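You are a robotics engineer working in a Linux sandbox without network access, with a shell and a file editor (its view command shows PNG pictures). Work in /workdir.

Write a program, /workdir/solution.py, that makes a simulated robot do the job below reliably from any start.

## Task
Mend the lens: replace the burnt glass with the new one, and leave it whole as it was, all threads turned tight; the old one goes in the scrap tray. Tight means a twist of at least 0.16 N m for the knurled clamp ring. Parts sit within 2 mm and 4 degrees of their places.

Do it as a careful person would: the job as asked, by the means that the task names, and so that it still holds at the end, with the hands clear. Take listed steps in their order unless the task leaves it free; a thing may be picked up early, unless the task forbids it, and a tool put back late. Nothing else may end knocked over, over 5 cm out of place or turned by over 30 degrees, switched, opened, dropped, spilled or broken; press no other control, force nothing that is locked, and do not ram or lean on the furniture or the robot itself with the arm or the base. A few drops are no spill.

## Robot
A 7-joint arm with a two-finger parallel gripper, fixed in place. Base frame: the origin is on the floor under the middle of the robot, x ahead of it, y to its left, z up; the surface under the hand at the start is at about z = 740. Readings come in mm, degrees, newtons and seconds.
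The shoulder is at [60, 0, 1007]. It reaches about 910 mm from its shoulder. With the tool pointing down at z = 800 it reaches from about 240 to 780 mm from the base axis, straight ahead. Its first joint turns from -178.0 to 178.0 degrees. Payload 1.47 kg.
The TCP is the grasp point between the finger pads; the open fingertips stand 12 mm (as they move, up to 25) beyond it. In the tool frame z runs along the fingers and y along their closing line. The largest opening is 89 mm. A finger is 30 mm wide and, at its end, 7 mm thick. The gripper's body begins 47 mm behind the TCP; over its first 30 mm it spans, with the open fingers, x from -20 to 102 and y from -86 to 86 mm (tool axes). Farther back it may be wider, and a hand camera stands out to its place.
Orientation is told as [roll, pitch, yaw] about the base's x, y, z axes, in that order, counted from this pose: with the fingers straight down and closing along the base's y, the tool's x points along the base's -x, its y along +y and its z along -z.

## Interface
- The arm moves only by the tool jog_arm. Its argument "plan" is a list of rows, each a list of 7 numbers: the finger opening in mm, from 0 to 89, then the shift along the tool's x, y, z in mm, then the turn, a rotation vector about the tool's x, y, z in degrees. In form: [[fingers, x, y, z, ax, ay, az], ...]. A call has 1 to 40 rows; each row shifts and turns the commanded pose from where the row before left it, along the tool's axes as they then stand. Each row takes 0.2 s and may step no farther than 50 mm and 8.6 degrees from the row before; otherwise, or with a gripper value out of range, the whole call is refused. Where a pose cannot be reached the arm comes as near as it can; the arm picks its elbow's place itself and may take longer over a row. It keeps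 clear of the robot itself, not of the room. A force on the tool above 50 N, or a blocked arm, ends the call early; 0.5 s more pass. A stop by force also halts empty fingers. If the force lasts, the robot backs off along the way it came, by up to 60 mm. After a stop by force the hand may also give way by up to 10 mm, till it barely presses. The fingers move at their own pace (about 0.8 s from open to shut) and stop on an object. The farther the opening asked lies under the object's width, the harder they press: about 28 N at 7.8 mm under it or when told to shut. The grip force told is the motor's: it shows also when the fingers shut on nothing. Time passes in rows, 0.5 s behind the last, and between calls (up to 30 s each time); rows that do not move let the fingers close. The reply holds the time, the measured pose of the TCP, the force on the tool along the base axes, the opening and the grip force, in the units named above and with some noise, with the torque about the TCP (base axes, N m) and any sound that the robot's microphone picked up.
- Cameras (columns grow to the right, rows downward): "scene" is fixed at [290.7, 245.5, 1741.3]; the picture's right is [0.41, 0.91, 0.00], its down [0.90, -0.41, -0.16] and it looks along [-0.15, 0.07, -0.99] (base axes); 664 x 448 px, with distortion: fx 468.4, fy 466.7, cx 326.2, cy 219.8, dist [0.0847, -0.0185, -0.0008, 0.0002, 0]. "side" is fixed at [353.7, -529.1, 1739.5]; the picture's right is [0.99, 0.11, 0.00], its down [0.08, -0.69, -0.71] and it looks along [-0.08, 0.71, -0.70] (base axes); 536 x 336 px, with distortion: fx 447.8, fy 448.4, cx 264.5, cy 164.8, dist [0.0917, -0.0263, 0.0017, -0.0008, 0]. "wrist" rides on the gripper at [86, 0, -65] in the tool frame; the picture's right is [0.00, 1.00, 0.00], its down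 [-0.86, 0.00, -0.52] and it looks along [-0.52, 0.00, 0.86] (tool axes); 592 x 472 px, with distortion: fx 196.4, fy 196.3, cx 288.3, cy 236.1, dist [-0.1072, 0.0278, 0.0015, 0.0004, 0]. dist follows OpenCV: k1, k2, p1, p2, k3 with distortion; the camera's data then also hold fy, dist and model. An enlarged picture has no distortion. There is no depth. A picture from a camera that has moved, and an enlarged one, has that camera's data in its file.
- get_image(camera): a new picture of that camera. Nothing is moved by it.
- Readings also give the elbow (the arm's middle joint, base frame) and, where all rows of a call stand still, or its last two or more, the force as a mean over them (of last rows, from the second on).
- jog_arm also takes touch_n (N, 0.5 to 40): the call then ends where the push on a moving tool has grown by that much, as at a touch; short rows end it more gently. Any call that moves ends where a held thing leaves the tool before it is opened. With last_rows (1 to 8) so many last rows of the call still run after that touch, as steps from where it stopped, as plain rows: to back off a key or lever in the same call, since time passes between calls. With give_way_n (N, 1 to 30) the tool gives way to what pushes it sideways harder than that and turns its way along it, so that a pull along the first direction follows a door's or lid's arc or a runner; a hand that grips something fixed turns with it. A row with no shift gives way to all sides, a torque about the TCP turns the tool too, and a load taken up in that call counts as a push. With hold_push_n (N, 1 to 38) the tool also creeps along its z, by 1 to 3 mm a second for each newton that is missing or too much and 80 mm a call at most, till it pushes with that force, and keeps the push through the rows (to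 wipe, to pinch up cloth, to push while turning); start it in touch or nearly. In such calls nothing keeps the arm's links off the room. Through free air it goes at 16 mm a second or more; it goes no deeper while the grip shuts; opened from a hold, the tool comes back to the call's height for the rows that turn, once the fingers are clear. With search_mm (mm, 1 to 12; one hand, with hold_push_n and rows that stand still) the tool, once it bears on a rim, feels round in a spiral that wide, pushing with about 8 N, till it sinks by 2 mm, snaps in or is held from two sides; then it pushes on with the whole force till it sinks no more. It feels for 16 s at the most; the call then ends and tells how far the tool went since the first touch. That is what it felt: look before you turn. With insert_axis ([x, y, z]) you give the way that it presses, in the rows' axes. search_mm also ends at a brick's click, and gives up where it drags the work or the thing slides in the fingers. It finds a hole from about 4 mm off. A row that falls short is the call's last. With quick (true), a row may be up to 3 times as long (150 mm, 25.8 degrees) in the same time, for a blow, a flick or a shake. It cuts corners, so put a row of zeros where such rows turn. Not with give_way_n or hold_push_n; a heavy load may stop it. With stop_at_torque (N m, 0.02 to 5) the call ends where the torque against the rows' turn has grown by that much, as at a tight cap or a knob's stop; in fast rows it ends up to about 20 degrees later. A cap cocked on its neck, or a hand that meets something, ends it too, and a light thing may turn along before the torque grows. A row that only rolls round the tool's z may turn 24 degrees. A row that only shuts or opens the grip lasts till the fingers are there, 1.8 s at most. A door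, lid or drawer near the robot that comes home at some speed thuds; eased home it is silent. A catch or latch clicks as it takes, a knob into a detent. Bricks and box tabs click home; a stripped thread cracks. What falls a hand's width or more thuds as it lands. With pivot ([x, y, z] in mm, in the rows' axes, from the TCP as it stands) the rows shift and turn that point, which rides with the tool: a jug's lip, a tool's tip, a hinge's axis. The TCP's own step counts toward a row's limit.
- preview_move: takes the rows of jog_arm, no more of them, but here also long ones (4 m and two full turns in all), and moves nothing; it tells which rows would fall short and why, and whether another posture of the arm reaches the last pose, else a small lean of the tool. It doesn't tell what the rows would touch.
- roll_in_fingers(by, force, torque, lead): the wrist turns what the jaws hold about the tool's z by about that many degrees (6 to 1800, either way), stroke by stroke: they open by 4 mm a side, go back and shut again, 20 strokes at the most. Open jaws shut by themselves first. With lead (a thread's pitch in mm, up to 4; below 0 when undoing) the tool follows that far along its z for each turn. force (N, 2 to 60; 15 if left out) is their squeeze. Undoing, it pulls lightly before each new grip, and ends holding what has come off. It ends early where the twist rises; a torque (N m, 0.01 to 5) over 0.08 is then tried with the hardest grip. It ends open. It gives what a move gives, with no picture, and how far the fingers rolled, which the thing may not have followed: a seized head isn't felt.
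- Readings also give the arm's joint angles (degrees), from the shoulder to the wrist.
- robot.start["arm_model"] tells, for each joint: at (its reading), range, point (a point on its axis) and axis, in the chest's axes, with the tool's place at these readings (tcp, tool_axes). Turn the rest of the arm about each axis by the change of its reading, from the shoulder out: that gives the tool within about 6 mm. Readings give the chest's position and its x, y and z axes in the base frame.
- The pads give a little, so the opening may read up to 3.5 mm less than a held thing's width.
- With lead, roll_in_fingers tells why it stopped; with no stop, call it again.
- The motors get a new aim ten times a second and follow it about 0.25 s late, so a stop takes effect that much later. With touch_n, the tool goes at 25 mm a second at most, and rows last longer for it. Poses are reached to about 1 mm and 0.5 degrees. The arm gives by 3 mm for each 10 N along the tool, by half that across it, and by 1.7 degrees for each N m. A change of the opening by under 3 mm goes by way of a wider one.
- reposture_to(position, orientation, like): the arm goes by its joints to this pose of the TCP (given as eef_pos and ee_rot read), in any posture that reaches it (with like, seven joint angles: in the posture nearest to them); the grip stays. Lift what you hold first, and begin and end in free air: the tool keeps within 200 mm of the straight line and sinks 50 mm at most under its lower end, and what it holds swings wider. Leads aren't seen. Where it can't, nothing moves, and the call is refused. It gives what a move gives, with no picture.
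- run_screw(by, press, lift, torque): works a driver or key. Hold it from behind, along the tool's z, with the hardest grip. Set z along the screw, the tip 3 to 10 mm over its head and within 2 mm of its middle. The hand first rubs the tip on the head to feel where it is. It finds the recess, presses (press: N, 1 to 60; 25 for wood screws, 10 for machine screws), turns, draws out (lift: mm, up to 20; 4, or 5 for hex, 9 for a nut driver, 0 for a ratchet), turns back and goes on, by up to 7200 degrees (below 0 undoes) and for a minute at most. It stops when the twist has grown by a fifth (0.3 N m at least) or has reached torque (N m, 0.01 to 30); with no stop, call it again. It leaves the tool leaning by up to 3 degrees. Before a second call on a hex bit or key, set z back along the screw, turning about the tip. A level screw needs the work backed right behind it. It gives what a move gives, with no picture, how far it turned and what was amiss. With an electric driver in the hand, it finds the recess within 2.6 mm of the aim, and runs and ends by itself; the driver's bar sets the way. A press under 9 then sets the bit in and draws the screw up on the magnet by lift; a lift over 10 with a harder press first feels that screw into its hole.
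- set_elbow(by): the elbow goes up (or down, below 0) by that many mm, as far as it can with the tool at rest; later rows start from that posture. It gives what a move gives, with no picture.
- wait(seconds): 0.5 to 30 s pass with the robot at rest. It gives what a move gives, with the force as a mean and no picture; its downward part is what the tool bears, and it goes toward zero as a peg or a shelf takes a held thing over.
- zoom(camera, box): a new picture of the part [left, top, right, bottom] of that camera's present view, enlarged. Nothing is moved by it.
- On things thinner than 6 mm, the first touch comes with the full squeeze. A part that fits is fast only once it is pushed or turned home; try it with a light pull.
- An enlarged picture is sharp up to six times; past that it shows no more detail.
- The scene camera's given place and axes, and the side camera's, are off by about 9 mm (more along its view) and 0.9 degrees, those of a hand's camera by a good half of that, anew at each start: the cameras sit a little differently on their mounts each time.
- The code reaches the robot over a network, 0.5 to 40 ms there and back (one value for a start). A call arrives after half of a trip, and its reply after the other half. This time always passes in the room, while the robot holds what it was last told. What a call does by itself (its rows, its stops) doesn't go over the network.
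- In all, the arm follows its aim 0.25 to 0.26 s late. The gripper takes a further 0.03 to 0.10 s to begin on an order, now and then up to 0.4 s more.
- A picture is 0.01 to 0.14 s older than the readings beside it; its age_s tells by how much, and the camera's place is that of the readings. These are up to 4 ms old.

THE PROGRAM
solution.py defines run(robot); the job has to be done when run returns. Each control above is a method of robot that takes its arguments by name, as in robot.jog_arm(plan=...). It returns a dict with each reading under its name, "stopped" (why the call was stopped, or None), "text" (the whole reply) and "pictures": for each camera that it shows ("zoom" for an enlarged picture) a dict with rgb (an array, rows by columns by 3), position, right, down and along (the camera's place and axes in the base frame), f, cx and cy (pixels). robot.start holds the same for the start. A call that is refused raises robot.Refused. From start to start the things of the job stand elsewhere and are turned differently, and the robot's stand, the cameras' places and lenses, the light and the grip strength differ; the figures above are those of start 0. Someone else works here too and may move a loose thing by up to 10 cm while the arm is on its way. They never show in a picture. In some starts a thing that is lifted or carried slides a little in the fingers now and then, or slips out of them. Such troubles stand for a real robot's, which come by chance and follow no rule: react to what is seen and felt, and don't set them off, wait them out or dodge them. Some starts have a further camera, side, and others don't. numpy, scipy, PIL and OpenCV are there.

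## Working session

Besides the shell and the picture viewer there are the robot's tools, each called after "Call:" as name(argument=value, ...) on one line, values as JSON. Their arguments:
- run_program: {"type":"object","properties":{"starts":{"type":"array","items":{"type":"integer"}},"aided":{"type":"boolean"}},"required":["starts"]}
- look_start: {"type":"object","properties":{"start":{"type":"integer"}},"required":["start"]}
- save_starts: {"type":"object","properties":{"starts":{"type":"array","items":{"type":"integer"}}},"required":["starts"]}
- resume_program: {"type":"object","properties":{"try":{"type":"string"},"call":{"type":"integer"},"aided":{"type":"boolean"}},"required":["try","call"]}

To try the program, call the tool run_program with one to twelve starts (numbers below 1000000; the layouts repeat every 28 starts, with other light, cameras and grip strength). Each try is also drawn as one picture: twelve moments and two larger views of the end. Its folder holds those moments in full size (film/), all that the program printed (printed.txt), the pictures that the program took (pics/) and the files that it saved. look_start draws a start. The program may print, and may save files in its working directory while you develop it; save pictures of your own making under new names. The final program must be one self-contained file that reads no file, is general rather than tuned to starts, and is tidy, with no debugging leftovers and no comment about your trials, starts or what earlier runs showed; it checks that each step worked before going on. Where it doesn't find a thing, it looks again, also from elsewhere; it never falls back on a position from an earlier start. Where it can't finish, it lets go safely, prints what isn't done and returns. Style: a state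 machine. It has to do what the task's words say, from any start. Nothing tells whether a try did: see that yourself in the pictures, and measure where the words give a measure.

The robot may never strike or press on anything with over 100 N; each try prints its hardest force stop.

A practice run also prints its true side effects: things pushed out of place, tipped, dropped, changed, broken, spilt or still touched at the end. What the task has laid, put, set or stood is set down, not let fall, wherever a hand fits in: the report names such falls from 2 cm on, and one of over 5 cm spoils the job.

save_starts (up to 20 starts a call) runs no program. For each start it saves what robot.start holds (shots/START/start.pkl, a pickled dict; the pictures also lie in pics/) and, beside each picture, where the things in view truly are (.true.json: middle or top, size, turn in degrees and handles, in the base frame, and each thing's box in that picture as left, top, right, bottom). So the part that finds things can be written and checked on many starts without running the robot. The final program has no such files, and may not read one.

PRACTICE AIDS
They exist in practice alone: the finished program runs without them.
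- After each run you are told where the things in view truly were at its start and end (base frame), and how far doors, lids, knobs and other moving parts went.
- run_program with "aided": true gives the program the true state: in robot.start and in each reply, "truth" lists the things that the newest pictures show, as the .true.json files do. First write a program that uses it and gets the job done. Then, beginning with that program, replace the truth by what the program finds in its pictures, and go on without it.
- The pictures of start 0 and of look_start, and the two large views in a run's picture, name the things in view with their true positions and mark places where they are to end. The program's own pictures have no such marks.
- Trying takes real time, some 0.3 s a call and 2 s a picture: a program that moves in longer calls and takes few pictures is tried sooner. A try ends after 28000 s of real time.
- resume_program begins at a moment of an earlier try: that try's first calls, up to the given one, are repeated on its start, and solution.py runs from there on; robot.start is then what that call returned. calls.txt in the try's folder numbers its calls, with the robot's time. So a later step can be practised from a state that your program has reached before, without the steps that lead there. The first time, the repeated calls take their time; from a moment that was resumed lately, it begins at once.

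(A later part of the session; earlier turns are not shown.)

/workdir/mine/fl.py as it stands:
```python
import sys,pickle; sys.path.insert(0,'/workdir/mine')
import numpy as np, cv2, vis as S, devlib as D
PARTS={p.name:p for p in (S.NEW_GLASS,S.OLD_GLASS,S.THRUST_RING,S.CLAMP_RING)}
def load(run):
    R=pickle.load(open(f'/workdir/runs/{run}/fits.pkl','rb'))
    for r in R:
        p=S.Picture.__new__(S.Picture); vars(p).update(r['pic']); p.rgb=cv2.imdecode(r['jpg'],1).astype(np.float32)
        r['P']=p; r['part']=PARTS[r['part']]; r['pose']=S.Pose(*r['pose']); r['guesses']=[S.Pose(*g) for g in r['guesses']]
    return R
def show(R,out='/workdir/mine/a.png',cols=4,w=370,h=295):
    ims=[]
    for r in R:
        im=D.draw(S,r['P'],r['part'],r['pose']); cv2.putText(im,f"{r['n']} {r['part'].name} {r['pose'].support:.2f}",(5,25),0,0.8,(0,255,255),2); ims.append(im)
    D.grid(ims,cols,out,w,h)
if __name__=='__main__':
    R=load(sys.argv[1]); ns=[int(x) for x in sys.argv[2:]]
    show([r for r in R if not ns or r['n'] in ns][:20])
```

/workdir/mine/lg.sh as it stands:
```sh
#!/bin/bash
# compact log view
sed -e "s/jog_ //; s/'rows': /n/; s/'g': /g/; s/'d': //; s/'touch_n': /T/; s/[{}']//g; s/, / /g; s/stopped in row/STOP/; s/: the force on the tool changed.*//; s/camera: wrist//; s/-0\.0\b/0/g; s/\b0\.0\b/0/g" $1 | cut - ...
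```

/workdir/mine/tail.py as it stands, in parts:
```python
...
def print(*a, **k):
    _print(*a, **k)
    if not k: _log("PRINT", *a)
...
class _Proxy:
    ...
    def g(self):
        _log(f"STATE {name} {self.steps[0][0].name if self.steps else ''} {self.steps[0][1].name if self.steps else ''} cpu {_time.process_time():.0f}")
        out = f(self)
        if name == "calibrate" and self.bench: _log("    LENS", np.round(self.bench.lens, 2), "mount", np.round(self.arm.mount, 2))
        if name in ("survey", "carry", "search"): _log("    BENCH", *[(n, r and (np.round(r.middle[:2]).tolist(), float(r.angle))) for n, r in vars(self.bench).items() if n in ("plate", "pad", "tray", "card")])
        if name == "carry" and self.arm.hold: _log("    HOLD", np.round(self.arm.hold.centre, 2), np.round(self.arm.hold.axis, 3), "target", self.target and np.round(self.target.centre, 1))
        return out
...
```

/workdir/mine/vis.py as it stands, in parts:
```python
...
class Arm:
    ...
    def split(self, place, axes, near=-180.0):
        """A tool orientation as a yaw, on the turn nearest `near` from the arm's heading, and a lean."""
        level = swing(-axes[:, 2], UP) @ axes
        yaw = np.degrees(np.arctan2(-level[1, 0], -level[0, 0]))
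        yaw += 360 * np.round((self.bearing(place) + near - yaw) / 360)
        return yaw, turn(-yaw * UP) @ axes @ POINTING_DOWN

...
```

```bash
cd /workdir; for n in 29 30 31 32 33 34 35 36; do echo "== $n"; grep -c . runs/013_start$n/log.txt; grep "STATE" runs/013_start$n/log.txt | awk '{printf "%s ", $2}' | sed 's/approach grasp carry set_down check/[A]/g; s/approach grasp carry insert check/[L]/g'; echo; grep -E "HOLD|LENS \[" runs/013_start$n/log.txt | sed 's/target.*//' | tr -s ' ' | tr '\n' ';'; echo; done; mine/lg.sh runs/013_start36/log.txt 220| grep -B14 -A40 "slipped"
```

```text
== 29
381
find_lens calibrate survey approach grasp unscrew carry set_down check [A] approach [A] [L] [L] approach grasp carry insert screw_on check inspect 
 LENS [222.71 477.39 740.1 ] mount [ 2.58 -3.17 1.3 -0.35 0.14 -0.06]; HOLD [-0.4 -0.09 -0.21] [ 0.007 0.002 -1. ] ; HOLD [ 0.45 -0.1 15.53] [ 0.004 0.003 -1. ] ; HOLD [-2.04 -0.1 16.33] [-0.155 0.001 -0.988] ; HOLD [ 0.74 -0.09 16.71] [ 0.174 -0.003 -0.985] ; HOLD [-0.59 -0.19 16.75] [ 0.001 -0.008 -1. ] ; HOLD [-0.41 -0.09 -0.41] [ 0.005 0.001 -1. ] ;
== 30
393
find_lens calibrate survey approach grasp unscrew carry set_down check [A] [A] [L] [L] approach grasp carry insert screw_on check inspect 
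 LENS [293.36 548. 740.1 ] mount [ 3.89 -1.51 -8.9 -0.06 0.3 -0.42]; HOLD [-0.09 -0.2 1.02] [ 0.017 -0.007 -1. ] ; HOLD [ 0.36 0.06 15.98] [ 0.002 0.002 -1. ] ; HOLD [ 0.27 0.03 15.79] [ 0.012 -0.003 -1. ] ; HOLD [ 0.15 -0.02 15.06] [ 0.011 -0.003 -1. ] ; HOLD [ 0.04 0.04 16.21] [ 0.002 0. -1. ] ; HOLD [ 0.15 0.04 -0.45] [ 0.002 0.002 -1. ] ;
== 31
401
find_lens calibrate survey approach grasp unscrew carry set_down check [A] [A] [L] [L] approach grasp carry insert screw_on check inspect 
 LENS [328.74 583.39 739.6 ] mount [-6.31 1.47 -6.24 -0.38 0.13 0.04]; HOLD [-0.25 0.06 -0.17] [ 0.008 -0.001 -1. ] ; HOLD [-0.08 0.09 15.69] [ 0.004 0.006 -1. ] ; HOLD [-0.69 0.12 15.31] [ 0.008 0.004 -1. ] ; HOLD [ 0.11 0.07 16.06] [ 0.01 -0.004 -1. ] ; HOLD [-0.68 0.05 16.45] [-0.003 0.001 -1. ] ; HOLD [-0.2 0.06 -0.08] [ 0.003 -0. -1. ] ;
== 32
377
find_lens calibrate survey approach grasp unscrew carry set_down check [A] [A] [L] [L] approach grasp carry insert screw_on check inspect 
 LENS [258.31 441.85 740. ] mount [ 3.69 1.17 1.81 -0.33 0.01 0.61]; HOLD [ 0.31 -0.15 0.78] [ 0.005 0.004 -1. ] ; HOLD [ 0.79 -0.13 15.81] [ 0.006 0.005 -1. ] ; HOLD [ 0.48 -0.17 15.44] [ 0.012 -0.009 -1. ] ; HOLD [-0.46 -0.12 14.92] [-0.008 -0.002 -1. ] ; HOLD [ 0.34 -0.1 16.66] [ 0.003 -0.002 -1. ] ; HOLD [-0.93 -0.21 -0.36] [ 0.003 -0.002 -1. ] ;
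== 33
424
find_lens calibrate survey approach grasp unscrew carry set_down check [A] [A] approach grasp carry carry set_down check [L] [L] approach grasp carry insert screw_on check inspect 
 LENS [364.29 406.56 739.8 ] mount [ 6.22 -2.54 7.75 0.09 -0.03 0.15]; HOLD [-0.5 0.07 1.38] [ 0.004 0.007 -1. ] ; HOLD [ 0.95 0.02 16.1 ] [ 0.004 -0.003 -1. ] ; HOLD [ 0.87 0.03 16.39] [-0.002 -0.002 -1. ] ; HOLD [-1.23 0.06 15.96] [-0.175 -0.005 -0.985] ; HOLD [-1.16 -0.09 15.82] [-0.179 -0.019 -0.984] ; HOLD [-0.29 0.06 14.58] [-0.002 0.008 -1. ] ; HOLD [ 0.27 0.05 16.07] [-0.004 0.001 -1. ] ; HOLD [-0.16 0.13 0.05] [ 0. 0.007 -1. ] ;
== 34
378
find_lens calibrate survey approach grasp unscrew carry set_down check [A] [A] [L] [L] approach grasp carry insert screw_on check inspect 
 LENS [435.16 548.01 740. ] mount [ 0.75 1.34 3.28 -0.47 -0.27 -0.13]; HOLD [-0.9 -0.18 0.16] [ 0.013 -0. -1. ] ; HOLD [ 0.76 -0.12 16.49] [ 0.009 -0. -1. ] ; HOLD [ 0.11 -0.15 15.33] [ 0.011 -0. -1. ] ; HOLD [ 0.3 -0.18 14.53] [-0.01 -0.004 -1. ] ; HOLD [ 0.15 -0.1 16.65] [ 0.007 0.002 -1. ] ; HOLD [-0.13 -0.34 -0.18] [ 0.004 -0.01 -1. ] ;
== 35
384
find_lens calibrate survey approach grasp unscrew carry set_down check [A] [A] [L] [L] approach search approach grasp carry insert screw_on check inspect 
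 LENS [364.27 618.64 740.1 ] mount [-1.57 -3.78 3.83 -0.44 0.24 0.01]; HOLD [-0.37 -0.38 0.25] [ 0.006 -0.006 -1. ] ; HOLD [ 0.29 -0.23 16.54] [ 0.004 -0.005 -1. ] ; HOLD [ 1.44 -0.22 14.88] [ 0.01 -0.007 -1. ] ; HOLD [-0.9 -0.31 15.7 ] [ 0.012 -0.019 -1. ] ; HOLD [ 0.49 -0.2 17. ] [ 0.004 0.009 -1. ] ; HOLD [-0.1 -0.24 0.11] [ 0.001 0.001 -1. ] ;
== 36
398
find_lens calibrate survey approach grasp unscrew carry set_down check [A] [A] [L] [L] approach grasp carry search approach grasp carry insert screw_on check inspect 
 LENS [364.16 406.55 740.2 ] mount [-5.69 0.53 -7.36 0.17 -0.11 -0.08]; HOLD [-0.23 -0.04 -0.68] [ 0.006 0.003 -1. ] ; HOLD [ 0.44 -0.08 16.57] [-0.002 0.002 -1. ] ; HOLD [-0.06 -0.06 15. ] [ 0.004 -0.002 -1. ] ; HOLD [-0.81 -0.06 15.57] [ 0.005 -0.001 -1. ] ; HOLD [ 0.41 -0.1 15.96] [ 0.005 -0.005 -1. ] ; HOLD [-0.19 -0.04 0.62] [ 0.005 -0. -1. ] ;
  175 n1 g74.0 [-1.3 0.4 -0.2 -0.4 -0.2 0.1] t307.4 p[355.2 255.7 800.4] r[0.1 1.3 -100.9] F[-0.4 0.7 0.4] Mz-0.01 w73.5 g0.1 j7 -40.8 
  176 n1 g74.0 [-0.5 -0.5 0.8 0.1 -0.2 0] t308.1 p[354.5 254.5 799.4] r[-0.1 0.8 -100.8] F[0.1 0.1 0.2] Mz0.02 w73.5 g0.0 j7 -40.4 
  177 n1 g74.0 [0.8 -0.1 -0.2 -0.1 0.3 0.1] t308.8 p[353.7 256.0 799.9] r[0.1 1.3 -100.9] F[-0.2 -0.1 -0.6] Mz-0.03 w73.5 g0.1 j7 -40.5 
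  178 n1 g74.0 [-0.5 1.0 0.3 0.1 -0.2 0] t309.5 p[354.7 255.5 799.8] r[0 0.8 -100.9] F[-0.1 0 -0.1] Mz0.01 w73.5 g0.0 j7 -40.3 
  179 T4.0 n10 g74.0 [-0.1 -0.1 27.2 0 0.3 0] t312.0 p[354.3 255.7 772.9] r[0 1.2 -100.9] F[0.6 -0.1 -0.5] Mz0.02 w73.5 g0.1 j7 -43.0 
  180 n1 g74.0 [0.2 0.3 0.3 0 -0.1 0] t312.7 p[355.5 255.9 772.7] r[0 1.2 -100.8] F[-0.4 -0.2 -0.9] Mz0.0 w73.5 g0.2 j7 -43.2 
  181 n1 g74.0 [-0.2 -0.8 0.1 0 -0.1 0.1] t313.4 p[353.9 255.6 772.5] r[-0.4 0.9 -101.2] F[-0.1 0.8 -0.2] Mz-0.03 w73.5 g0.1 j7 -42.9 
  182 n1 g74.0 [0.4 0.7 -0.1 -0.3 0.2 -0.3] t314.2 p[354.5 256.3 772.9] r[0.1 0.8 -100.6] F[-0.3 -0.8 0] Mz-0.02 w73.5 g0.0 j7 -42.5 
  183 n4 g0.0 [0 0 0 0 0 0] t315.9 p[354.5 256.1 772.8] r[0.2 1.3 -100.7] F[0.17 0.13 0.03] Mz-0.03 w59.4 g25.1 j7 -43.0 
  184 T7.0 n9 g0.0 [0.2 0 -8.0 0 0 0] t318.2 p[355.1 255.5 780.7] r[0.2 1.3 -100.7] F[0.6 1.4 -0.4] Mz-0.01 w59.4 g24.6 j7 -42.3 
      TRUTH knurled clamp ring [355.0 257.0 756.0] -> [355.0 256.0 764.0] tilt 0 yaw 145.0
STATE carry clamp ring LENS cpu 20
  185 n19 g0.0 [99.4 87.5 -102.1 1.4 -0.7 -105.0] t320.2 p[357.8 298.9 816.7] r[0.5 1.0 -72.1] F[-1.3 1.4 0.6] Mz-0.02 w0.0 g17.9 j7 -65.3 STOP 8: the held thing left the tool; the commanded pose is now the measured one
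      TRUTH knurled clamp ring [355.0 256.0 764.0] -> [333.0 258.0 756.0] tilt 0 yaw 144.0
PRINT The clamp ring slipped out of the fingers.
STATE search clamp ring LENS cpu 20
  186 n2 g89.0 [0 0 0 0 0 0] t321.9 p[357.3 297.0 816.0] r[0.3 0.9 -72.2] F[0.06 0.02 0.16] Mz0.0 w88.9 g0.1 j7 -65.2 
  187 n7 g89.0 [1.5 0.5 -94.2 0 0 0] t323.8 p[356.5 298.0 909.4] r[0.4 1.0 -72.2] F[-0.7 -0.5 -0.3] Mz-0.01 w88.9 g0.0 j7 -62.6 
  188 get_image 
  189 zoom  box: [208 172 329 269]
    FIT clamp ring top [332.86 257.97 771.75] tilt 1.2 sup 0.65 like True dguess [ -1.3 -14.6  -0.5] cpu 0.3 err [-0.2  0.3 -0.3] ttilt 0
    BENCH (plate ([364.0 407.0] 46.5)) (card ([514.0 506.0] 46.5)) (tray ([494.0 185.0] 129.0)) (pad ([230.0 511.0] 45.0))
STATE approach clamp ring LENS cpu 22
  190 n2 g74.0 [0 0 0 0 0 0] t327.8 p[356.6 297.9 909.1] r[0.3 0.9 -72.2] F[-0.22 -0.02 0.17] Mz-0.01 w73.8 g0.0 j7 -62.6 
  191 n10 g74.0 [-33.4 -35.1 85.3 0.2 0.3 0] t330.3 p[333.5 255.0 825.5] r[-0.1 1.3 -72.2] F[-1.1 -0.3 -0.8] Mz0.0 w73.8 g0.1 j7 -65.9 
  192 zoom  box: [220 182 371 303]
    FIT clamp ring top [332.81 258.46 772.3 ] tilt 0.2 sup 0.81 like True dguess [-0.1  0.5  0.6] cpu 0.1 err [-0.1  0.4  0.3] ttilt 0
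STATE grasp clamp ring LENS cpu 23
  193 n2 g74.0 [0 0 0 0 0 0] t331.4 p[333.5 255.1 825.7] r[-0.1 1.3 -72.2] F[0 -0.01 0.41] Mz-0.02 w73.8 g0.1 j7 -65.9 
  194 n3 g74.0 [3.1 0.3 26.0 -0.2 -1.4 0] t332.5 p[333.1 259.5 799.3] r[0.1 -0.2 -72.1] F[0.2 0.6 0] Mz-0.01 w73.8 g0.1 j7 -64.1 
  195 n1 g74.0 [-0.8 -0.7 -0.4 0 0.1 0.1] t333.2 p[332.2 258.3 799.1] r[0.1 -0.2 -72.2] F[0.8 -0.1 0.1] Mz-0.01 w73.8 g0.1 j7 -64.1 
  196 T4.0 n9 g74.0 [0 0.6 26.4 0 0.1 0] t335.5 p[333.7 258.8 773.1] r[0.1 -0.2 -72.2] F[0.7 0.3 -0.2] Mz0.0 w73.8 g0.1 j7 -65.4 
  197 n1 g74.0 [0 -1.0 0.4 0 0.1 0] t336.2 p[332.5 258.9 773.1] r[0.1 -0.2 -72.2] F[-0.3 -1.3 -0.5] Mz-0.01 w73.8 g0.0 j7 -65.3 
  198 n1 g74.0 [-0.5 0.2 0.4 0 0.1 0] t336.9 p[333.6 258.4 772.0] r[0.4 0.2 -72.2] F[0.2 0.2 0.5] Mz-0.02 w73.8 g0.0 j7 -66.0 
  199 n1 g74.0 [0.3 -0.7 -0.7 0.3 -0.3 0] t337.6 p[332.2 258.1 773.1] r[0.1 -0.2 -72.2] F[-0.5 0 0.1] Mz0.0 w73.8 g0.0 j7 -65.3 
  200 n1 g74.0 [0.2 0.7 0.4 0 0.1 0] t338.4 p[334.0 258.8 772.1] r[0.1 -0.2 -72.2] F[-0.1 0.1 0] Mz-0.01 w73.8 g0.1 j7 -65.5 
  201 n1 g74.0 [0 -1.2 -0.6 0 0.1 0] t339.1 p[332.2 257.9 773.1] r[0.1 -0.2 -72.2] F[-0.1 0.3 -0.4] Mz0.02 w73.8 g0.1 j7 -65.3 
  202 n1 g74.0 [0.4 0.8 0.4 0 0.1 0] t339.8 p[333.5 258.8 773.0] r[0.1 -0.2 -72.2] F[-0.2 0.3 0.1] Mz0.01 w73.8 g0.0 j7 -65.4 
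  203 n4 g0.0 [0 0 0 0 0 0] t341.7 p[333.5 258.7 773.0] r[0.1 -0.2 -72.2] F[0.01 0.21 -0.04] Mz-0.05 w58.8 g24.8 j7 -65.4 
  204 T7.0 n9 g0.0 [0 0 -8.0 0 0 0] t344.0 p[332.6 258.5 780.6] r[0.1 -0.2 -72.2] F[0.4 -0.3 -0.7] Mz-0.03 w58.8 g24.5 j7 -64.9 
      TRUTH knurled clamp ring [334.0 259.0 756.0] -> [333.0 259.0 764.0] tilt 0 yaw 144.0
STATE carry clamp ring LENS cpu 23
  205 n18 g0.0 [60.4 128.0 -104.4 0 0.2 -75.0] t348.2 p[363.9 408.7 885.0] r[0 -0.1 2.6] F[-0.09 0.18 -0.74] Mz-0.02 w58.8 g24.5 j7 -130.0 
      TRUTH knurled clamp ring [333.0 259.0 764.0] -> [364.0 409.0 868.0] tilt 0 yaw -141.0
  206 zoom  box: [187 205 405 379]
    FIT clamp ring top [364.09 408.66 884.38] tilt 0.4 sup 0.83 like True dguess [0.1 0.7 0.1] cpu 0.4 err [ 0.2 -0.3  0.4] ttilt 0
    BENCH (plate ([364.0 407.0] 46.5)) (card ([514.0 506.0] 46.5)) (tray ([494.0 185.0] 129.0)) (pad ([230.0 511.0] 45.0))
    HOLD [-0.19 -0.04  0.62] [ 0.005 -0.    -1.   ] target [364.2 406.5 840.2]
STATE insert clamp ring LENS cpu 23
  207 n2 g0.0 [0 -2.1 18.7 0 0.4 0] t349.6 p[364.0 406.4 867.1] r[0 -0.1 2.6] F[-0.1 -0.6 0.2] Mz-0.04 w58.8 g25.0 j7 -130.1 
      TRUTH knurled clamp ring [364.0 409.0 868.0] -> [364.0 407.0 850.0] tilt 0 yaw -141.0
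  208 T4.0 n29 g0.0 [0 0 28.5 0 0 0] t355.4 p[364.3 406.5 841.0] r[0.1 -0.2 2.6] F[1.0 2.6 -0.8] Mz0.03 w58.8 g25.0 j7 -130.3 STOP 27
      TRUTH knurled clamp ring [364.0 407.0 850.0] -> [364.0 407.0 824.0] tilt 0 yaw -142.0
STATE screw_on clamp ring LENS cpu 23
  209 n1 g0.0 [0 0 1.0 0 0 0] t356.1 p[364.3 406.5 841.0] r[0.1 -0.2 2.6] F[1.3 1.7 1.9] Mz0.0 w58.8 g24.7 j7 -130.3 
```

```bash
cd /workdir; mine/lg.sh runs/013_start35/log.txt 200| grep -B8 -A12 "STATE search"; echo ======; mine/lg.sh runs/013_start29/log.txt 180| grep -A75 "STATE approach burnt" | grep -v " n1 g\(60\|74\)" | grep -v " n2 g\(60\|74\)" | head -75
```

```text
PRINT The thrust ring is fitted to the lens.
STATE approach clamp ring LENS cpu 19
  171 n2 g74.0 [0 0 0 0 0 0] t306.9 p[365.3 618.3 885.6] r[0.3 0.3 -1.0] F[0 0.33 -0.15] Mz-0.01 w73.5 g0.0 j7 -121.6 
  172 n13 g74.0 [-90.0 -97.4 61.7 0.1 -0.6 0] t310.0 p[453.4 520.2 823.7] r[0.3 -0.2 -1.0] F[-0.6 -0.4 -0.4] Mz0.0 w73.5 g0.1 j7 -134.9 
  173 zoom  box: [206 184 370 315]
    FIT clamp ring top [465.45 532.99 778.28] tilt 9.9 sup 0.06 like False dguess [11.6 13.3  6.3] cpu 0.1 err [54.1 80.3  6.5] ttilt 0
  174 zoom  box: [178 162 398 337]
    FIT clamp ring top [464.52 544.74 784.33] tilt 16.1 sup 0.16 like False dguess [10.7 25.  12.4] cpu 0.3 err [49.9 92.2 13. ] ttilt 0
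STATE search clamp ring LENS cpu 20
  175 n2 g89.0 [0 0 0 0 0 0] t311.6 p[453.4 520.2 823.6] r[0.3 -0.2 -1.0] F[0.01 0.12 0.01] Mz0.02 w88.7 g0.1 j7 -134.9 
  176 n6 g89.0 [-0.3 0.5 -86.5 0 0 0] t313.3 p[453.4 520.3 910.0] r[0.3 -0.2 -1.0] F[-0.3 0 0.7] Mz-0.01 w88.7 g0.2 j7 -133.0 
  177 get_image 
  178 zoom  box: [150 107 298 225]
    FIT clamp ring top [410.32 449.51 770.54] tilt 0.3 sup 0.76 like True dguess [ 2.1 -5.1 -1.6] cpu 0.3 err [-0.7 -0.6 -1.5] ttilt 0
    BENCH (plate ([364.0 619.0] 43.5)) (card ([471.0 753.0] 43.5)) (tray ([592.0 419.0] 124.5)) (pad ([220.0 695.0] 40.5))
STATE approach clamp ring LENS cpu 22
  179 n2 g74.0 [0 0 0 0 0 0] t317.2 p[453.3 520.8 910.4] r[0.2 -0.5 -1.0] F[0.13 0.23 -0.15] Mz0.0 w74.2 g0.1 j7 -132.8 
  180 n12 g74.0 [42.2 -71.7 88.2 0.5 0.4 0] t320.2 p[409.7 449.1 821.4] r[-0.3 -0.4 -1.0] F[-0.2 0 0.1] Mz-0.01 w73.8 g0.1 j7 -135.5 
  181 zoom  box: [208 184 372 316]
    FIT clamp ring top [411.02 449.73 771.7 ] tilt 0.3 sup 0.84 like True dguess [0.7 0.2 1.2] cpu 0.1 err [ 0.1 -0.2 -0.3] ttilt 0
STATE grasp clamp ring LENS cpu 22
======
STATE approach burnt glass TRAY cpu 16
  106 n14 g60.0 [66.2 111.0 -66.7 0.1 -0.5 0] t216.1 p[221.6 478.1 876.0] r[0.1 -0.2 21.2] F[0.22 -0.03 -0.04] Mz-0.01 w60.1 g0.1 j7 -130.7 
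  107 zoom  box: [212 195 353 307]
    FIT burnt glass top [222.81 476.84 821.41] tilt 6.3 sup 0.65 like True dguess [ 0.1 -0.5  0.3] cpu 0.1 err [-0.9 -0.7 -3. ] ttilt 8
STATE approach burnt glass TRAY cpu 16
  109 n11 g60.0 [2.5 1.8 -0.2 2.5 -3.3 59.9] t221.1 p[219.5 480.2 874.2] r[-0.6 -4.0 -38.7] F[-0.04 -0.06 -0.02] Mz-0.01 w60.1 g0.0 j7 -68.4 
  110 zoom  box: [213 196 355 309]
    FIT burnt glass top [222.62 477.31 823.68] tilt 7.9 sup 0.89 like True dguess [-0.2  0.5  2.3] cpu 0.1 err [-0.6  0.3 -0.7] ttilt 8
STATE grasp burnt glass TRAY cpu 17
  111 n8 g60.0 [-0.8 0.3 -4.2 -0.5 1.6 30.1] t223.6 p[219.4 479.7 880.4] r[1.7 -2.1 -68.8] F[-0.01 -0.28 -0.06] Mz0.02 w60.1 g0.1 j7 -39.5 
  113 n3 g60.0 [0.1 0.5 25.9 0.2 -0.1 0.1] t225.6 p[220.8 478.5 853.9] r[1.7 -2.1 -68.8] F[0.5 -0.4 0.1] Mz0.0 w60.1 g0.0 j7 -40.0 
  119 T4.0 n6 g60.0 [0.1 -0.8 15.9 0.1 -0.1 0.1] t230.9 p[221.9 479.1 840.0] r[1.6 -2.2 -68.8] F[-0.6 1.0 0.2] Mz-0.02 w60.1 g0.1 j7 -41.2 
  121 n4 g0.0 [0 0 0 0 0 0] t233.3 p[221.7 479.0 839.9] r[1.6 -2.2 -69.3] F[-0.17 -0.35 1.21] Mz0.0 w46.0 g22.8 j7 -40.7 
  122 T7.0 n9 g0.0 [-0.3 0.2 -8.0 0 0 0] t235.7 p[221.9 479.4 847.8] r[1.6 -2.2 -69.3] F[-0.1 -0.5 -1.0] Mz0.01 w46.0 g22.4 j7 -40.5 
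      TRUTH burnt glass [223.0 478.0 816.0] -> [223.0 478.0 824.0] tilt 8 yaw -46.0
STATE carry burnt glass TRAY cpu 18
  123 n19 g0.0 [-194.7 53.8 63.2 6.2 -8.5 44.6] t240.1 p[275.5 273.2 803.9] r[-0.1 -10.3 -113.8] F[-0.6 -0.6 -1.5] Mz0.0 w46.0 g22.7 j7 -11.4 
      TRUTH burnt glass [223.0 478.0 824.0] -> [273.0 269.0 781.0] tilt 0 yaw -91.0
  124 get_image 
  125 zoom  box: [189 213 377 363]
    FIT burnt glass top [273.39 268.75 788.2 ] tilt 1.4 sup 0.72 like True dguess [-0.2 -0.7  0.1] cpu 0.3 err [ 0.3 -0.4 -0.3] ttilt 0
    BENCH (plate ([223.0 477.0] 43.5)) (card ([361.0 604.0] 45.0)) (tray ([275.0 269.0] 132.0)) (pad ([89.0 579.0] 45.0))
    HOLD [-2.04 -0.1  16.33] [-0.155  0.001 -0.988] target [274.7 269.4 759.1]
STATE set_down burnt glass TRAY cpu 19
  126 n1 g0.0 [0.7 0.9 -0.1 -0.1 1.4 0] t242.6 p[277.0 272.9 804.9] r[0.1 -8.6 -114.1] F[-0.2 -0.5 -0.5] Mz-0.01 w46.0 g22.7 j7 -11.1 
      TRUTH burnt glass [273.0 269.0 781.0] -> [275.0 269.0 782.0] tilt 1 yaw -91.0
  127 T3.0 n9 g0.0 [4.2 -0.6 24.6 0 -0.3 -0.3] t244.9 p[277.7 274.4 779.8] r[0 -9.2 -114.0] F[0.1 -0.3 0.7] Mz-0.02 w46.0 g23.0 j7 -13.4 
      TRUTH burnt glass [275.0 269.0 782.0] -> [276.0 271.0 757.0] tilt 1 yaw -91.0
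  128 T3.0 n13 g0.0 [1.9 0 11.8 0 0 0] t247.3 p[277.1 274.2 774.7] r[0 -9.1 -114.0] F[0.1 -0.1 1.4] Mz0.01 w46.0 g22.9 j7 -13.8 STOP 9
      TRUTH burnt glass [276.0 271.0 757.0] -> [275.0 270.0 752.0] tilt 0 yaw -91.0
  130 n6 g60.0 [0 0 -38.5 0 0 0] t250.1 p[279.6 280.7 811.8] r[0 -9.1 -114.0] F[0.1 -0.3 -0.5] Mz-0.01 w59.7 g0.0 j7 -11.2 
STATE check burnt glass TRAY cpu 19
  131 zoom  box: [214 198 354 309]
    FIT burnt glass top [275.49 270.75 758.69] tilt 0.3 sup 0.88 like True dguess [ 0.3  0.7 -0.2] cpu 0.1 err [0.5 0.7 0.2] ttilt 0
PRINT The burnt glass is laid in the scrap tray.
STATE approach new glass LENS cpu 20
  133 n35 g60.0 [276.3 -320.6 -48.0 -0.5 -1.5 0] t259.1 p[99.2 663.8 812.1] r[0.7 -10.3 -114.0] F[-0.37 0.25 -0.13] Mz-0.01 w59.7 g0.1 j7 17.0 
  134 zoom  box: [212 189 355 303]
    FIT new glass top [ 98.19 656.83 758.83] tilt 11.4 sup 0.94 like True dguess [ 1.2 -0.5  1.2] cpu 0.1 err [-0.4  0.5 -0.5] ttilt 11
STATE grasp new glass LENS cpu 20
  136 n3 g60.0 [-4.4 1.3 23.3 0.2 8.9 0] t261.4 p[98.4 656.5 789.6] r[0.6 -1.6 -113.8] F[0.1 -0.1 0.2] Mz-0.01 w59.7 g0.1 j7 15.7 
  137 T4.0 n5 g60.0 [-0.3 -0.6 14.3 0.2 0.2 0.1] t262.9 p[96.6 656.0 774.3] r[0.1 -1.5 -113.8] F[0.7 -1.0 0.7] Mz-0.02 w59.7 g0.1 j7 15.5 
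  142 n4 g0.0 [0 0 0 0 0 0] t267.3 p[98.1 655.8 775.5] r[0.4 -1.3 -114.1] F[0.07 -0.02 0.12] Mz-0.01 w46.2 g23.0 j7 15.9 
  143 T7.0 n9 g0.0 [-0.2 0.1 -8.0 0 0 0] t269.6 p[97.5 655.7 784.1] r[0.4 -1.3 -114.1] F[0.8 -1.3 -0.7] Mz0.02 w46.2 g22.9 j7 16.1 
      TRUTH new glass [98.0 655.0 752.0] -> [98.0 655.0 760.0] tilt 11 yaw 86.0
STATE carry new glass LENS cpu 20
  144 n21 g0.0 [-112.5 187.9 -81.6 0.5 11.4 0] t274.4 p[223.0 474.2 858.4] r[0.1 9.6 -113.9] F[0.11 -0.15 -0.45] Mz0.01 w46.2 g22.9 j7 3.5 
      TRUTH new glass [98.0 655.0 760.0] -> [225.0 477.0 835.0] tilt 0 yaw 86.0
  145 zoom  box: [188 212 376 362]
    FIT new glass top [224.37 477.44 842.05] tilt 0.5 sup 0.90 like True dguess [ 0.1 -0.7 -0.2] cpu 0.3 err [-0.6  0.4 -0.5] ttilt 0
    BENCH (plate ([223.0 477.0] 43.5)) (card ([361.0 604.0] 45.0)) (tray ([275.0 269.0] 132.0)) (pad ([89.0 579.0] 45.0))
    HOLD [ 0.74 -0.09 16.71] [ 0.174 -0.003 -0.985] target [222.7 477.4 821.1]
STATE insert new glass LENS cpu 21
  146 n2 g0.0 [-3.1 -1.4 13.1 0.3 0.4 0] t275.6 p[220.4 473.8 844.0] r[-0.2 10.3 -114.0] F[0.3 0.4 -1.1] Mz0.04 w46.2 g22.6 j7 2.9 
      TRUTH new glass [225.0 477.0 835.0] -> [222.0 477.0 821.0] tilt 1 yaw 86.0
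  147 n1 g0.0 [0.7 0.8 -0.8 0 -0.3 -0.1] t276.4 p[221.0 474.6 846.0] r[-0.3 10.3 -114.0] F[0.5 0.7 -1.2] Mz0.02 w46.2 g22.6 j7 2.9 
      TRUTH new glass [222.0 477.0 821.0] -> [223.0 478.0 823.0] tilt 1 yaw 86.0
  148 n1 g0.0 [-0.6 0.6 1.0 -0.1 -0.3 -0.1] t277.1 p[221.9 474.0 844.6] r[0.1 9.7 -114.0] F[0.2 0.2 -1.2] Mz0.0 w46.2 g23.0 j7 3.2 
      TRUTH new glass [223.0 478.0 823.0] -> [223.0 477.0 821.0] tilt 0 yaw 86.0
  149 n1 g0.0 [-0.2 -0.5 -0.4 0.3 0.3 -0.1] t277.8 p[221.0 474.5 845.6] r[-0.4 9.8 -114.1] F[-0.7 0 -0.6] Mz0.02 w46.2 g23.2 j7 2.6 
  150 n1 g0.0 [-0.4 0.5 0.6 -0.2 0.2 -0.2] t278.5 p[221.8 473.9 844.3] r[-0.3 10.3 -113.5] F[-0.3 -0.5 0.4] Mz0.02 w46.2 g22.2 j7 2.1 
  151 T4.0 n11 g0.0 [-1.9 0.1 10.3 0 0 0] t281.3 p[221.5 473.9 837.0] r[-0.3 10.3 -113.5] F[0.5 0.2 0.2] Mz-0.02 w46.2 g22.9 j7 1.8 STOP 11
      TRUTH new glass [223.0 477.0 821.0] -> [223.0 477.0 814.0] tilt 0 yaw 87.0
  153 n6 g60.0 [0 0 -38.5 0 0 0] t284.1 p[219.1 466.2 874.7] r[-0.3 10.3 -113.5] F[0.4 0.7 0.2] Mz0.02 w60.1 g0.0 j7 4.0 
```

```bash
cd /workdir; cat > mine/fs.py <<'E'
import sys,re,glob,numpy as np
from collections import defaultdict
D=defaultdict(list)
for f in sorted(sum([glob.glob(f'/workdir/runs/{p}*/log.txt') for p in sys.argv[1:]],[])):
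    st=''
    for l in open(f):
        if l.startswith('STATE'): st=l.split()[1]
        m=re.match(r'\s+FIT (\w+ \w+) top .* tilt (\S+) sup (\S+) like (\w+).*?(?:err \[(.*)\] ttilt (\d+))?$',l)
        if m:
            e=np.array(m[5].split(),float) if m[5] else np.zeros(3)
            D[(st,m[1])].append((float(m[3]),m[4]=='True',*e,float(m[2])-float(m[6] or m[2])))
            if (float(m[3])<0.6 or m[4]!='True' or (st not in('calibrate','find_lens') and np.abs(e).max()>2)): print(f.split('/')[-2],st,l.strip()[:170])
for k,v in sorted(D.items()):
    v=np.array(v); g=v[(v[:,0]>0.42)&(v[:,1]>0)]
    if len(g): print(k,len(v),'sup min/med',g[:,0].min(),np.median(g[:,0]),'err mean',np.round(g[:,2:].mean(0),1),'sd',np.round(g[:,2:].std(0),1))
E
python3 mine/fs.py 012 013
```

```text
013_start29 approach FIT burnt glass top [222.81 476.84 821.41] tilt 6.3 sup 0.65 like True dguess [ 0.1 -0.5  0.3] cpu 0.1 err [-0.9 -0.7 -3. ] ttilt 8
013_start32 survey FIT new glass top [ 76.17 455.44 753.68] tilt 0.4 sup 0.91 like True dguess [-0.1  3.6 -1.3] cpu 0.3 err [ 1.1  2.5 -0.8] ttilt 0
013_start33 survey FIT new glass top [230.4  478.71 752.89] tilt 7.5 sup 0.17 like False dguess [  8.1 -17.9  -1.9] cpu 0.3 err [-207.    78.5   -8.5] ttilt 17
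013_start33 survey FIT new glass top [199.61 500.86 755.67] tilt 21.8 sup 0.18 like False dguess [ 7.3 32.3  0.9] cpu 0.3 err [-241.2   99.6   -5.3] ttilt 17
013_start33 survey FIT new glass top [441.77 399.08 758.13] tilt 17.1 sup 0.77 like True dguess [3.5 0.5 3.3] cpu 0.4 err [ 1.6 -1.7 -3. ] ttilt 17
013_start35 survey FIT new glass top [164.38 689.71 758.57] tilt 14.1 sup 0.93 like True dguess [0.1 1.1 3.5] cpu 0.3 err [ 0.1  2.4 -1.7] ttilt 14
013_start35 approach FIT clamp ring top [465.45 532.99 778.28] tilt 9.9 sup 0.06 like False dguess [11.6 13.3  6.3] cpu 0.1 err [54.1 80.3  6.5] ttilt 0
013_start35 approach FIT clamp ring top [464.52 544.74 784.33] tilt 16.1 sup 0.16 like False dguess [10.7 25.  12.4] cpu 0.3 err [49.9 92.2 13. ] ttilt 0
('approach', 'burnt glass') 10 sup min/med 0.65 0.84 err mean [-0.3 -0.2 -0.9  0.2] sd [0.4 0.4 0.8 0.7]
('approach', 'clamp ring') 21 sup min/med 0.7 0.84 err mean [-0.1  0.  -0.2  0.4] sd [0.3 0.4 0.2 0.2]
('approach', 'new glass') 10 sup min/med 0.9 0.945 err mean [-0.2 -0.1 -0.3  0.4] sd [0.4 0.3 0.4 0.5]
('approach', 'thrust ring') 18 sup min/med 0.89 0.95 err mean [-0.1  0.1  0.3  0.3] sd [0.3 0.3 0.5 0.2]
('calibrate', 'clamp ring') 54 sup min/med 0.79 0.85 err mean [ 0.2 -0.2 -0.4  0. ] sd [3.6 4.  5.  0. ]
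('carry', 'burnt glass') 9 sup min/med 0.72 0.85 err mean [-0.1 -0.2 -0.5  0.5] sd [0.3 0.3 0.3 0.4]
('carry', 'clamp ring') 18 sup min/med 0.8 0.84 err mean [ 0.4 -0.1 -0.1  0.3] sd [0.2 0.4 0.3 0.4]
('carry', 'new glass') 10 sup min/med 0.8 0.89 err mean [-0.1 -0.1 -0.6  0.2] sd [0.4 0.3 0.3 0.4]
('carry', 'thrust ring') 18 sup min/med 0.77 0.88 err mean [-0.1  0.1  0.4  0.2] sd [0.4 0.3 0.4 0.4]
('check', 'burnt glass') 9 sup min/med 0.84 0.88 err mean [-0.1  0.2  0.1  0.6] sd [0.4 0.4 0.3 0.3]
('check', 'clamp ring') 18 sup min/med 0.75 0.815 err mean [ 0.2 -0.1 -0.3  0.4] sd [0.3 0.3 0.2 0.2]
('check', 'new glass') 10 sup min/med 0.88 0.91 err mean [-0.   0.1 -0.7  0.3] sd [0.4 0.4 0.4 0.2]
('check', 'thrust ring') 18 sup min/med 0.86 0.95 err mean [-0.2  0.1  0.3  0.3] sd [0.4 0.2 0.6 0.2]
('find_lens', 'clamp ring') 9 sup min/med 0.84 0.86 err mean [ 1.5  0.7 -1.9  0.3] sd [3.5 4.7 5.  0.2]
('search', 'clamp ring') 2 sup min/med 0.65 0.7050000000000001 err mean [-0.4 -0.2 -0.9  0.8] sd [0.2 0.4 0.6 0.4]
('survey', 'new glass') 11 sup min/med 0.77 0.9 err mean [ 0.   0.5 -1.4  0.4] sd [1.  1.3 0.8 0.7]
```

```bash
cd /workdir; mine/lg.sh runs/013_start35/log.txt 170| awk '/STATE insert/{p=1} /STATE approach/{p=0} p' | head -42; echo =====;  mine/lg.sh runs/013_start29/log.txt 170| grep -A22 "STATE approach thrust ring ASIDE"; for n in 29 30 31 32 33 34 35 36; do grep -E "LENS \[" runs/013_start$n/log.txt | cut -c1-34;  awk '/STATE check .* LENS/{p=1} /PRINT/{p=0} p' runs/013_start$n/log.txt | grep FIT | cut -c1-70; done
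```

```text
STATE insert new glass LENS cpu 18
  143 n2 g0.0 [0.1 1.0 13.4 1.5 0.4 0] t271.4 p[364.3 619.9 844.7] r[-1.4 0.7 -1.0] F[-0.3 0 -0.1] Mz0.04 w45.8 g27.4 j7 -122.0 
      TRUTH new glass [365.0 619.0 835.0] -> [365.0 619.0 822.0] tilt 1 yaw -46.0
  144 n1 g0.0 [0.7 -0.6 0.4 -0.3 0 0] t272.1 p[363.3 618.9 844.6] r[-0.9 0.6 -1.0] F[0.5 0 0] Mz-0.06 w45.8 g26.7 j7 -122.3 
  145 T4.0 n11 g0.0 [-0.1 0.2 10.5 0 0 0] t275.1 p[363.5 619.4 836.4] r[-0.9 0.6 -1.0] F[0.2 -0.5 -0.6] Mz0.03 w45.8 g26.4 j7 -122.2 STOP 11
      TRUTH new glass [364.0 619.0 822.0] -> [364.0 619.0 814.0] tilt 0 yaw -46.0
  146 n2 g60.0 [0 0 0 0 0 0] t276.2 p[363.5 619.4 836.4] r[-0.9 0.6 -1.0] F[0.09 -0.03 0.14] Mz-0.01 w59.9 g0.1 j7 -122.2 
  147 n6 g60.0 [0 0 -38.5 0 0 0] t277.9 p[363.2 619.4 875.1] r[-0.9 0.6 -1.0] F[1.2 0.3 -0.2] Mz-0.01 w59.9 g0.1 j7 -121.5 
STATE check new glass LENS cpu 18
  148 zoom  box: [218 196 361 310]
    FIT new glass top [364.02 618.98 820.51] tilt 0.5 sup 0.88 like True dguess [-0.2  0.1 -0.2] cpu 0.1 err [ 0.1  0.  -1. ] ttilt 0
PRINT The new glass is fitted to the lens.
STATE insert thrust ring LENS cpu 19
  164 n2 g0.0 [0.6 -0.1 12.8 -0.2 -0.1 0] t298.5 p[364.5 619.7 855.3] r[0.3 0.3 -1.0] F[-0.3 -0.3 0] Mz-0.01 w46.0 g27.2 j7 -122.2 
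      TRUTH green thrust ring [365.0 619.0 843.0] -> [364.0 620.0 830.0] tilt 1 yaw -45.0
  165 n1 g0.0 [-0.3 -1.0 -0.3 -0.2 -0.1 0] t299.4 p[364.7 618.4 856.5] r[0.8 0.2 -1.0] F[0.5 0.1 0.3] Mz0.01 w46.0 g26.7 j7 -122.5 
      TRUTH green thrust ring [364.0 620.0 830.0] -> [365.0 619.0 832.0] tilt 0 yaw -45.0
  166 n1 g0.0 [-0.1 0.3 0.9 0.3 0 0] t300.1 p[364.8 618.4 854.7] r[0.3 0.3 -1.0] F[0.3 -0.3 0] Mz0.04 w46.0 g26.2 j7 -122.2 
      TRUTH green thrust ring [365.0 619.0 832.0] -> [365.0 619.0 830.0] tilt 1 yaw -45.0
  167 T4.0 n11 g0.0 [-0.1 -0.1 10.5 0 0 0] t302.8 p[365.7 619.0 848.5] r[0.3 0.3 -1.0] F[-0.5 -0.9 1.5] Mz-0.05 w46.0 g27.0 j7 -122.3 STOP 11
      TRUTH green thrust ring [365.0 619.0 830.0] -> [366.0 619.0 824.0] tilt 0 yaw -45.0
  168 n2 g60.0 [0 0 0 0 0 0] t303.9 p[365.7 619.0 848.5] r[0.3 0.3 -1.0] F[0.25 -0.18 0.06] Mz0.0 w59.5 g0.0 j7 -122.3 
  169 n6 g60.0 [0 0 -37.5 0 0 0] t305.6 p[365.3 618.3 885.6] r[0.3 0.3 -1.0] F[0.4 -0.5 1.0] Mz-0.01 w59.5 g0.1 j7 -121.6 
STATE check thrust ring LENS cpu 19
  170 zoom  box: [218 195 361 309]
    FIT thrust ring top [364.83 618.91 831.77] tilt 0.4 sup 0.95 like True dguess [-0.3  0.   0.3] cpu 0.1 err [-1.1 -0.1  0.3] ttilt 0
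PRINT The thrust ring is fitted to the lens.
STATE insert clamp ring LENS cpu 23
  191 n2 g0.0 [0 0.7 19.5 -0.1 0.2 0] t335.7 p[365.3 618.2 866.1] r[0.3 0.3 14.1] F[-0.3 -0.4 -0.9] Mz0.01 w59.4 g26.3 j7 -136.1 
      TRUTH knurled clamp ring [364.0 618.0 869.0] -> [365.0 618.0 850.0] tilt 1 yaw 152.0
  192 n1 g0.0 [1.0 0.9 0.4 0.2 -0.2 -0.1] t336.4 p[364.2 619.0 865.9] r[0 -0.2 14.2] F[-0.3 -0.8 -0.8] Mz0.01 w59.4 g26.7 j7 -135.8 
  193 T4.0 n29 g0.0 [0.1 0 28.5 0 0 0] t342.4 p[364.0 618.8 840.0] r[-0.2 -0.1 14.1] F[0.6 0.1 -0.4] Mz-0.04 w59.4 g26.8 j7 -135.9 STOP 28
      TRUTH knurled clamp ring [364.0 619.0 850.0] -> [364.0 619.0 824.0] tilt 0 yaw 152.0
STATE screw_on clamp ring LENS cpu 23
  194 n1 g0.0 [0 0 1.0 0 0 0] t343.1 p[364.0 618.8 840.0] r[-0.2 -0.1 14.1] F[-0.4 -3.2 1.9] Mz0.03 w59.4 g26.6 j7 -135.8 
  195 stop_at_torque: 0.1 n40 g0.0 [-0.8 0.3 0.9 0.3 0.7 200.0] t351.7 p[364.2 618.7 839.1] r[-0.2 -0.3 174.0] F[1.6 -2.4 1.3] Mz0.03 w59.4 g26.5 j7 54.0 
  196 n2 g74.0 [0 0 0 0 0 0] t353.6 p[364.2 618.7 839.1] r[-0.3 -0.3 174.1] F[0.13 -0.25 -0.13] Mz-0.01 w73.3 g0.2 j7 53.8 
  197 n26 g74.0 [0 0 -0.3 -0.8 -0.2 -199.7] t359.3 p[363.0 619.4 839.0] r[-0.1 -0.1 13.8] F[-1.1 0.2 -0.1] Mz-0.01 w73.3 g0.1 j7 -134.9 
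  198 n1 g74.0 [-1.1 -1.0 -0.4 -0.1 0.1 0] t360.0 p[364.7 618.9 839.2] r[-0.1 -0.1 13.7] F[-0.4 0 -0.1] Mz0.01 w73.3 g0.0 j7 -134.8 
  199 n1 g74.0 [0.5 -0.1 -0.2 -0.1 0.1 -0.1] t360.7 p[364.6 619.0 839.2] r[0.2 0.4 14.2] F[0.3 -1.1 0.5] Mz0.0 w73.3 g0.1 j7 -135.6 
  200 n4 g0.0 [0 0 0 0 0 0] t362.4 p[364.7 618.9 839.3] r[0.2 0.1 14.0] F[-0.02 0.02 0.06] Mz-0.01 w59.4 g26.4 j7 -135.3 
  201 n1 g0.0 [0 0 1.0 0 0 0] t363.1 p[364.7 618.9 839.3] r[0.2 0.1 13.9] F[-0.2 -0.8 2.1] Mz0.05 w59.4 g26.7 j7 -135.3 
=====
STATE approach thrust ring ASIDE cpu 13
  85 n2 g60.0 [0 0 0 0 0 0] t184.0 p[113.5 416.6 823.8] r[0.2 0.5 21.0] F[0.07 0.04 -0.05] Mz0.04 w59.3 g0.0 j7 -119.5 
  86 n13 g60.0 [-123.4 17.7 -61.7 0.2 -0.5 0] t187.1 p[221.3 478.2 886.4] r[-0.1 0.2 21.0] F[-0.03 0.15 -0.36] Mz0.02 w59.3 g0.1 j7 -130.9 
  87 zoom  box: [213 196 352 307]
    FIT thrust ring top [222.82 477.17 831.59] tilt 0.5 sup 0.92 like True dguess [ 0.1 -0.2  0.5] cpu 0.1 err [-0.1  0.2  0.1] ttilt 0
STATE grasp thrust ring ASIDE cpu 13
  88 n2 g60.0 [0 0 0 0 0 0] t188.2 p[221.4 478.2 886.3] r[-0.1 0.2 21.0] F[-0.21 -0.07 -0.17] Mz0.01 w59.3 g0.1 j7 -130.9 
  89 n3 g60.0 [-1.0 -1.2 25.4 -0.1 -0.2 0] t189.3 p[223.1 478.0 859.2] r[-0.1 -0.1 21.0] F[0.5 -0.1 -0.4] Mz0.02 w59.3 g0.0 j7 -131.0 
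  90 n1 g60.0 [0.6 -0.4 -1.7 -0.1 0.1 0] t190.0 p[222.1 477.1 861.5] r[0 -0.2 21.0] F[0 -0.3 -0.3] Mz-0.03 w59.3 g0.0 j7 -130.9 
  91 T4.0 n5 g60.0 [-0.6 0 14.1 0 0.2 0] t191.5 p[222.9 477.2 847.6] r[0.4 0.1 21.0] F[0.6 -0.6 -0.7] Mz0.01 w59.3 g0.1 j7 -131.7 
  92 n1 g60.0 [0.1 0.2 0.2 0.4 -0.1 0] t192.2 p[222.9 477.1 846.6] r[-0.1 -0.1 21.0] F[0 0.2 -0.6] Mz0.0 w59.3 g0.1 j7 -131.1 
  93 n4 g0.0 [0 0 0 0 0 0] t193.9 p[222.9 477.2 846.9] r[-0.1 -0.2 21.0] F[-0.09 -0.17 0.34] Mz0.05 w46.0 g22.9 j7 -131.1 
  94 T7.0 n9 g0.0 [0 0 -8.0 0 0 0] t196.2 p[223.4 478.3 855.3] r[-0.1 -0.1 21.0] F[-0.5 -0.3 -0.4] Mz0.02 w46.0 g22.9 j7 -131.0 
      TRUTH green thrust ring [223.0 477.0 824.0] -> [223.0 478.0 832.0] tilt 0 yaw -45.0
      TRUTH burnt glass [223.0 477.0 814.0] -> [223.0 479.0 817.0] tilt 9 yaw -46.0
STATE carry thrust ring ASIDE cpu 13
  95 n4 g0.0 [0 0 -5.6 0 0 0] t197.6 p[223.2 477.8 860.3] r[-0.1 -0.2 21.0] F[0.26 0.11 -0.04] Mz-0.05 w46.0 g22.4 j7 -130.9 
      TRUTH green thrust ring [223.0 478.0 832.0] -> [223.0 478.0 837.0] tilt 0 yaw -45.0
  96 get_image 
  97 n15 g0.0 [-64.0 -110.9 55.8 0 0 0] t203.2 p[322.8 397.3 804.4] r[-0.1 -0.2 21.0] F[0.23 -0.51 0.05] Mz-0.02 w46.0 g22.9 j7 -148.2 
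      TRUTH green thrust ring [223.0 478.0 837.0] -> [323.0 397.0 781.0] tilt 0 yaw -45.0
  98 zoom  box: [189 213 378 364]
    FIT thrust ring top [322.48 397.04 788.87] tilt 0.5 sup 0.88 like True dguess [-0.1 -0.4  0.3] cpu 0.2 err [-0.5  0.   0.4] ttilt 0
    LENS [222.71 477.39 740.1 ] mo
    FIT new glass top [223.08 477.76 821.02] tilt 0.5 sup 0.92 like Tr
    FIT thrust ring top [222.63 477.08 831.4 ] tilt 0.4 sup 0.89 like 
    FIT clamp ring top [222.72 476.95 834.7 ] tilt 0.2 sup 0.79 like T
    LENS [293.36 548.   740.1 ] mo
    FIT new glass top [292.61 547.66 820.79] tilt 0.1 sup 0.88 like Tr
    FIT thrust ring top [292.48 547.02 831.48] tilt 0.1 sup 0.91 like 
    FIT clamp ring top [293.44 548.08 834.95] tilt 0.5 sup 0.84 like T
    LENS [328.74 583.39 739.6 ] mo
    FIT new glass top [328.41 582.92 820.42] tilt 0.3 sup 0.91 like Tr
    FIT thrust ring top [328.46 581.98 830.97] tilt 0.2 sup 0.90 like 
    FIT clamp ring top [329.29 583.04 834.52] tilt 1.1 sup 0.79 like T
    LENS [258.31 441.85 740.  ] mo
    FIT new glass top [258.35 441.55 820.69] tilt 0.1 sup 0.92 like Tr
    FIT thrust ring top [258.74 441.98 831.23] tilt 0.5 sup 0.89 like 
    FIT clamp ring top [258.03 441.79 834.79] tilt 0.1 sup 0.82 like T
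    LENS [364.29 406.56 739.8 ] mo
    FIT new glass top [363.83 406.58 820.47] tilt 0.1 sup 0.91 like Tr
    FIT thrust ring top [364.52 405.9  831.01] tilt 0.2 sup 0.93 like 
    FIT clamp ring top [363.99 406.51 834.87] tilt 0.3 sup 0.82 like T
    LENS [435.16 548.01 740.  ] mo
    FIT new glass top [435.57 548.55 820.2 ] tilt 0.6 sup 0.91 like Tr
    FIT thrust ring top [436.21 548.27 831.11] tilt 0.5 sup 0.86 like 
    FIT clamp ring top [435.04 548.09 834.71] tilt 0.3 sup 0.86 like T
    LENS [364.27 618.64 740.1 ] mo
    FIT new glass top [364.02 618.98 820.51] tilt 0.5 sup 0.88 like Tr
    FIT thrust ring top [364.83 618.91 831.77] tilt 0.4 sup 0.95 like 
    FIT clamp ring top [364.28 618.49 834.94] tilt 0.2 sup 0.83 like T
    LENS [364.16 406.55 740.2 ] mo
    FIT new glass top [364.66 407.61 821.14] tilt 0.3 sup 0.89 like Tr
    FIT thrust ring top [364.22 406.46 831.96] tilt 0.1 sup 0.90 like 
    FIT clamp ring top [364.56 406.58 834.75] tilt 0.4 sup 0.83 like T
```

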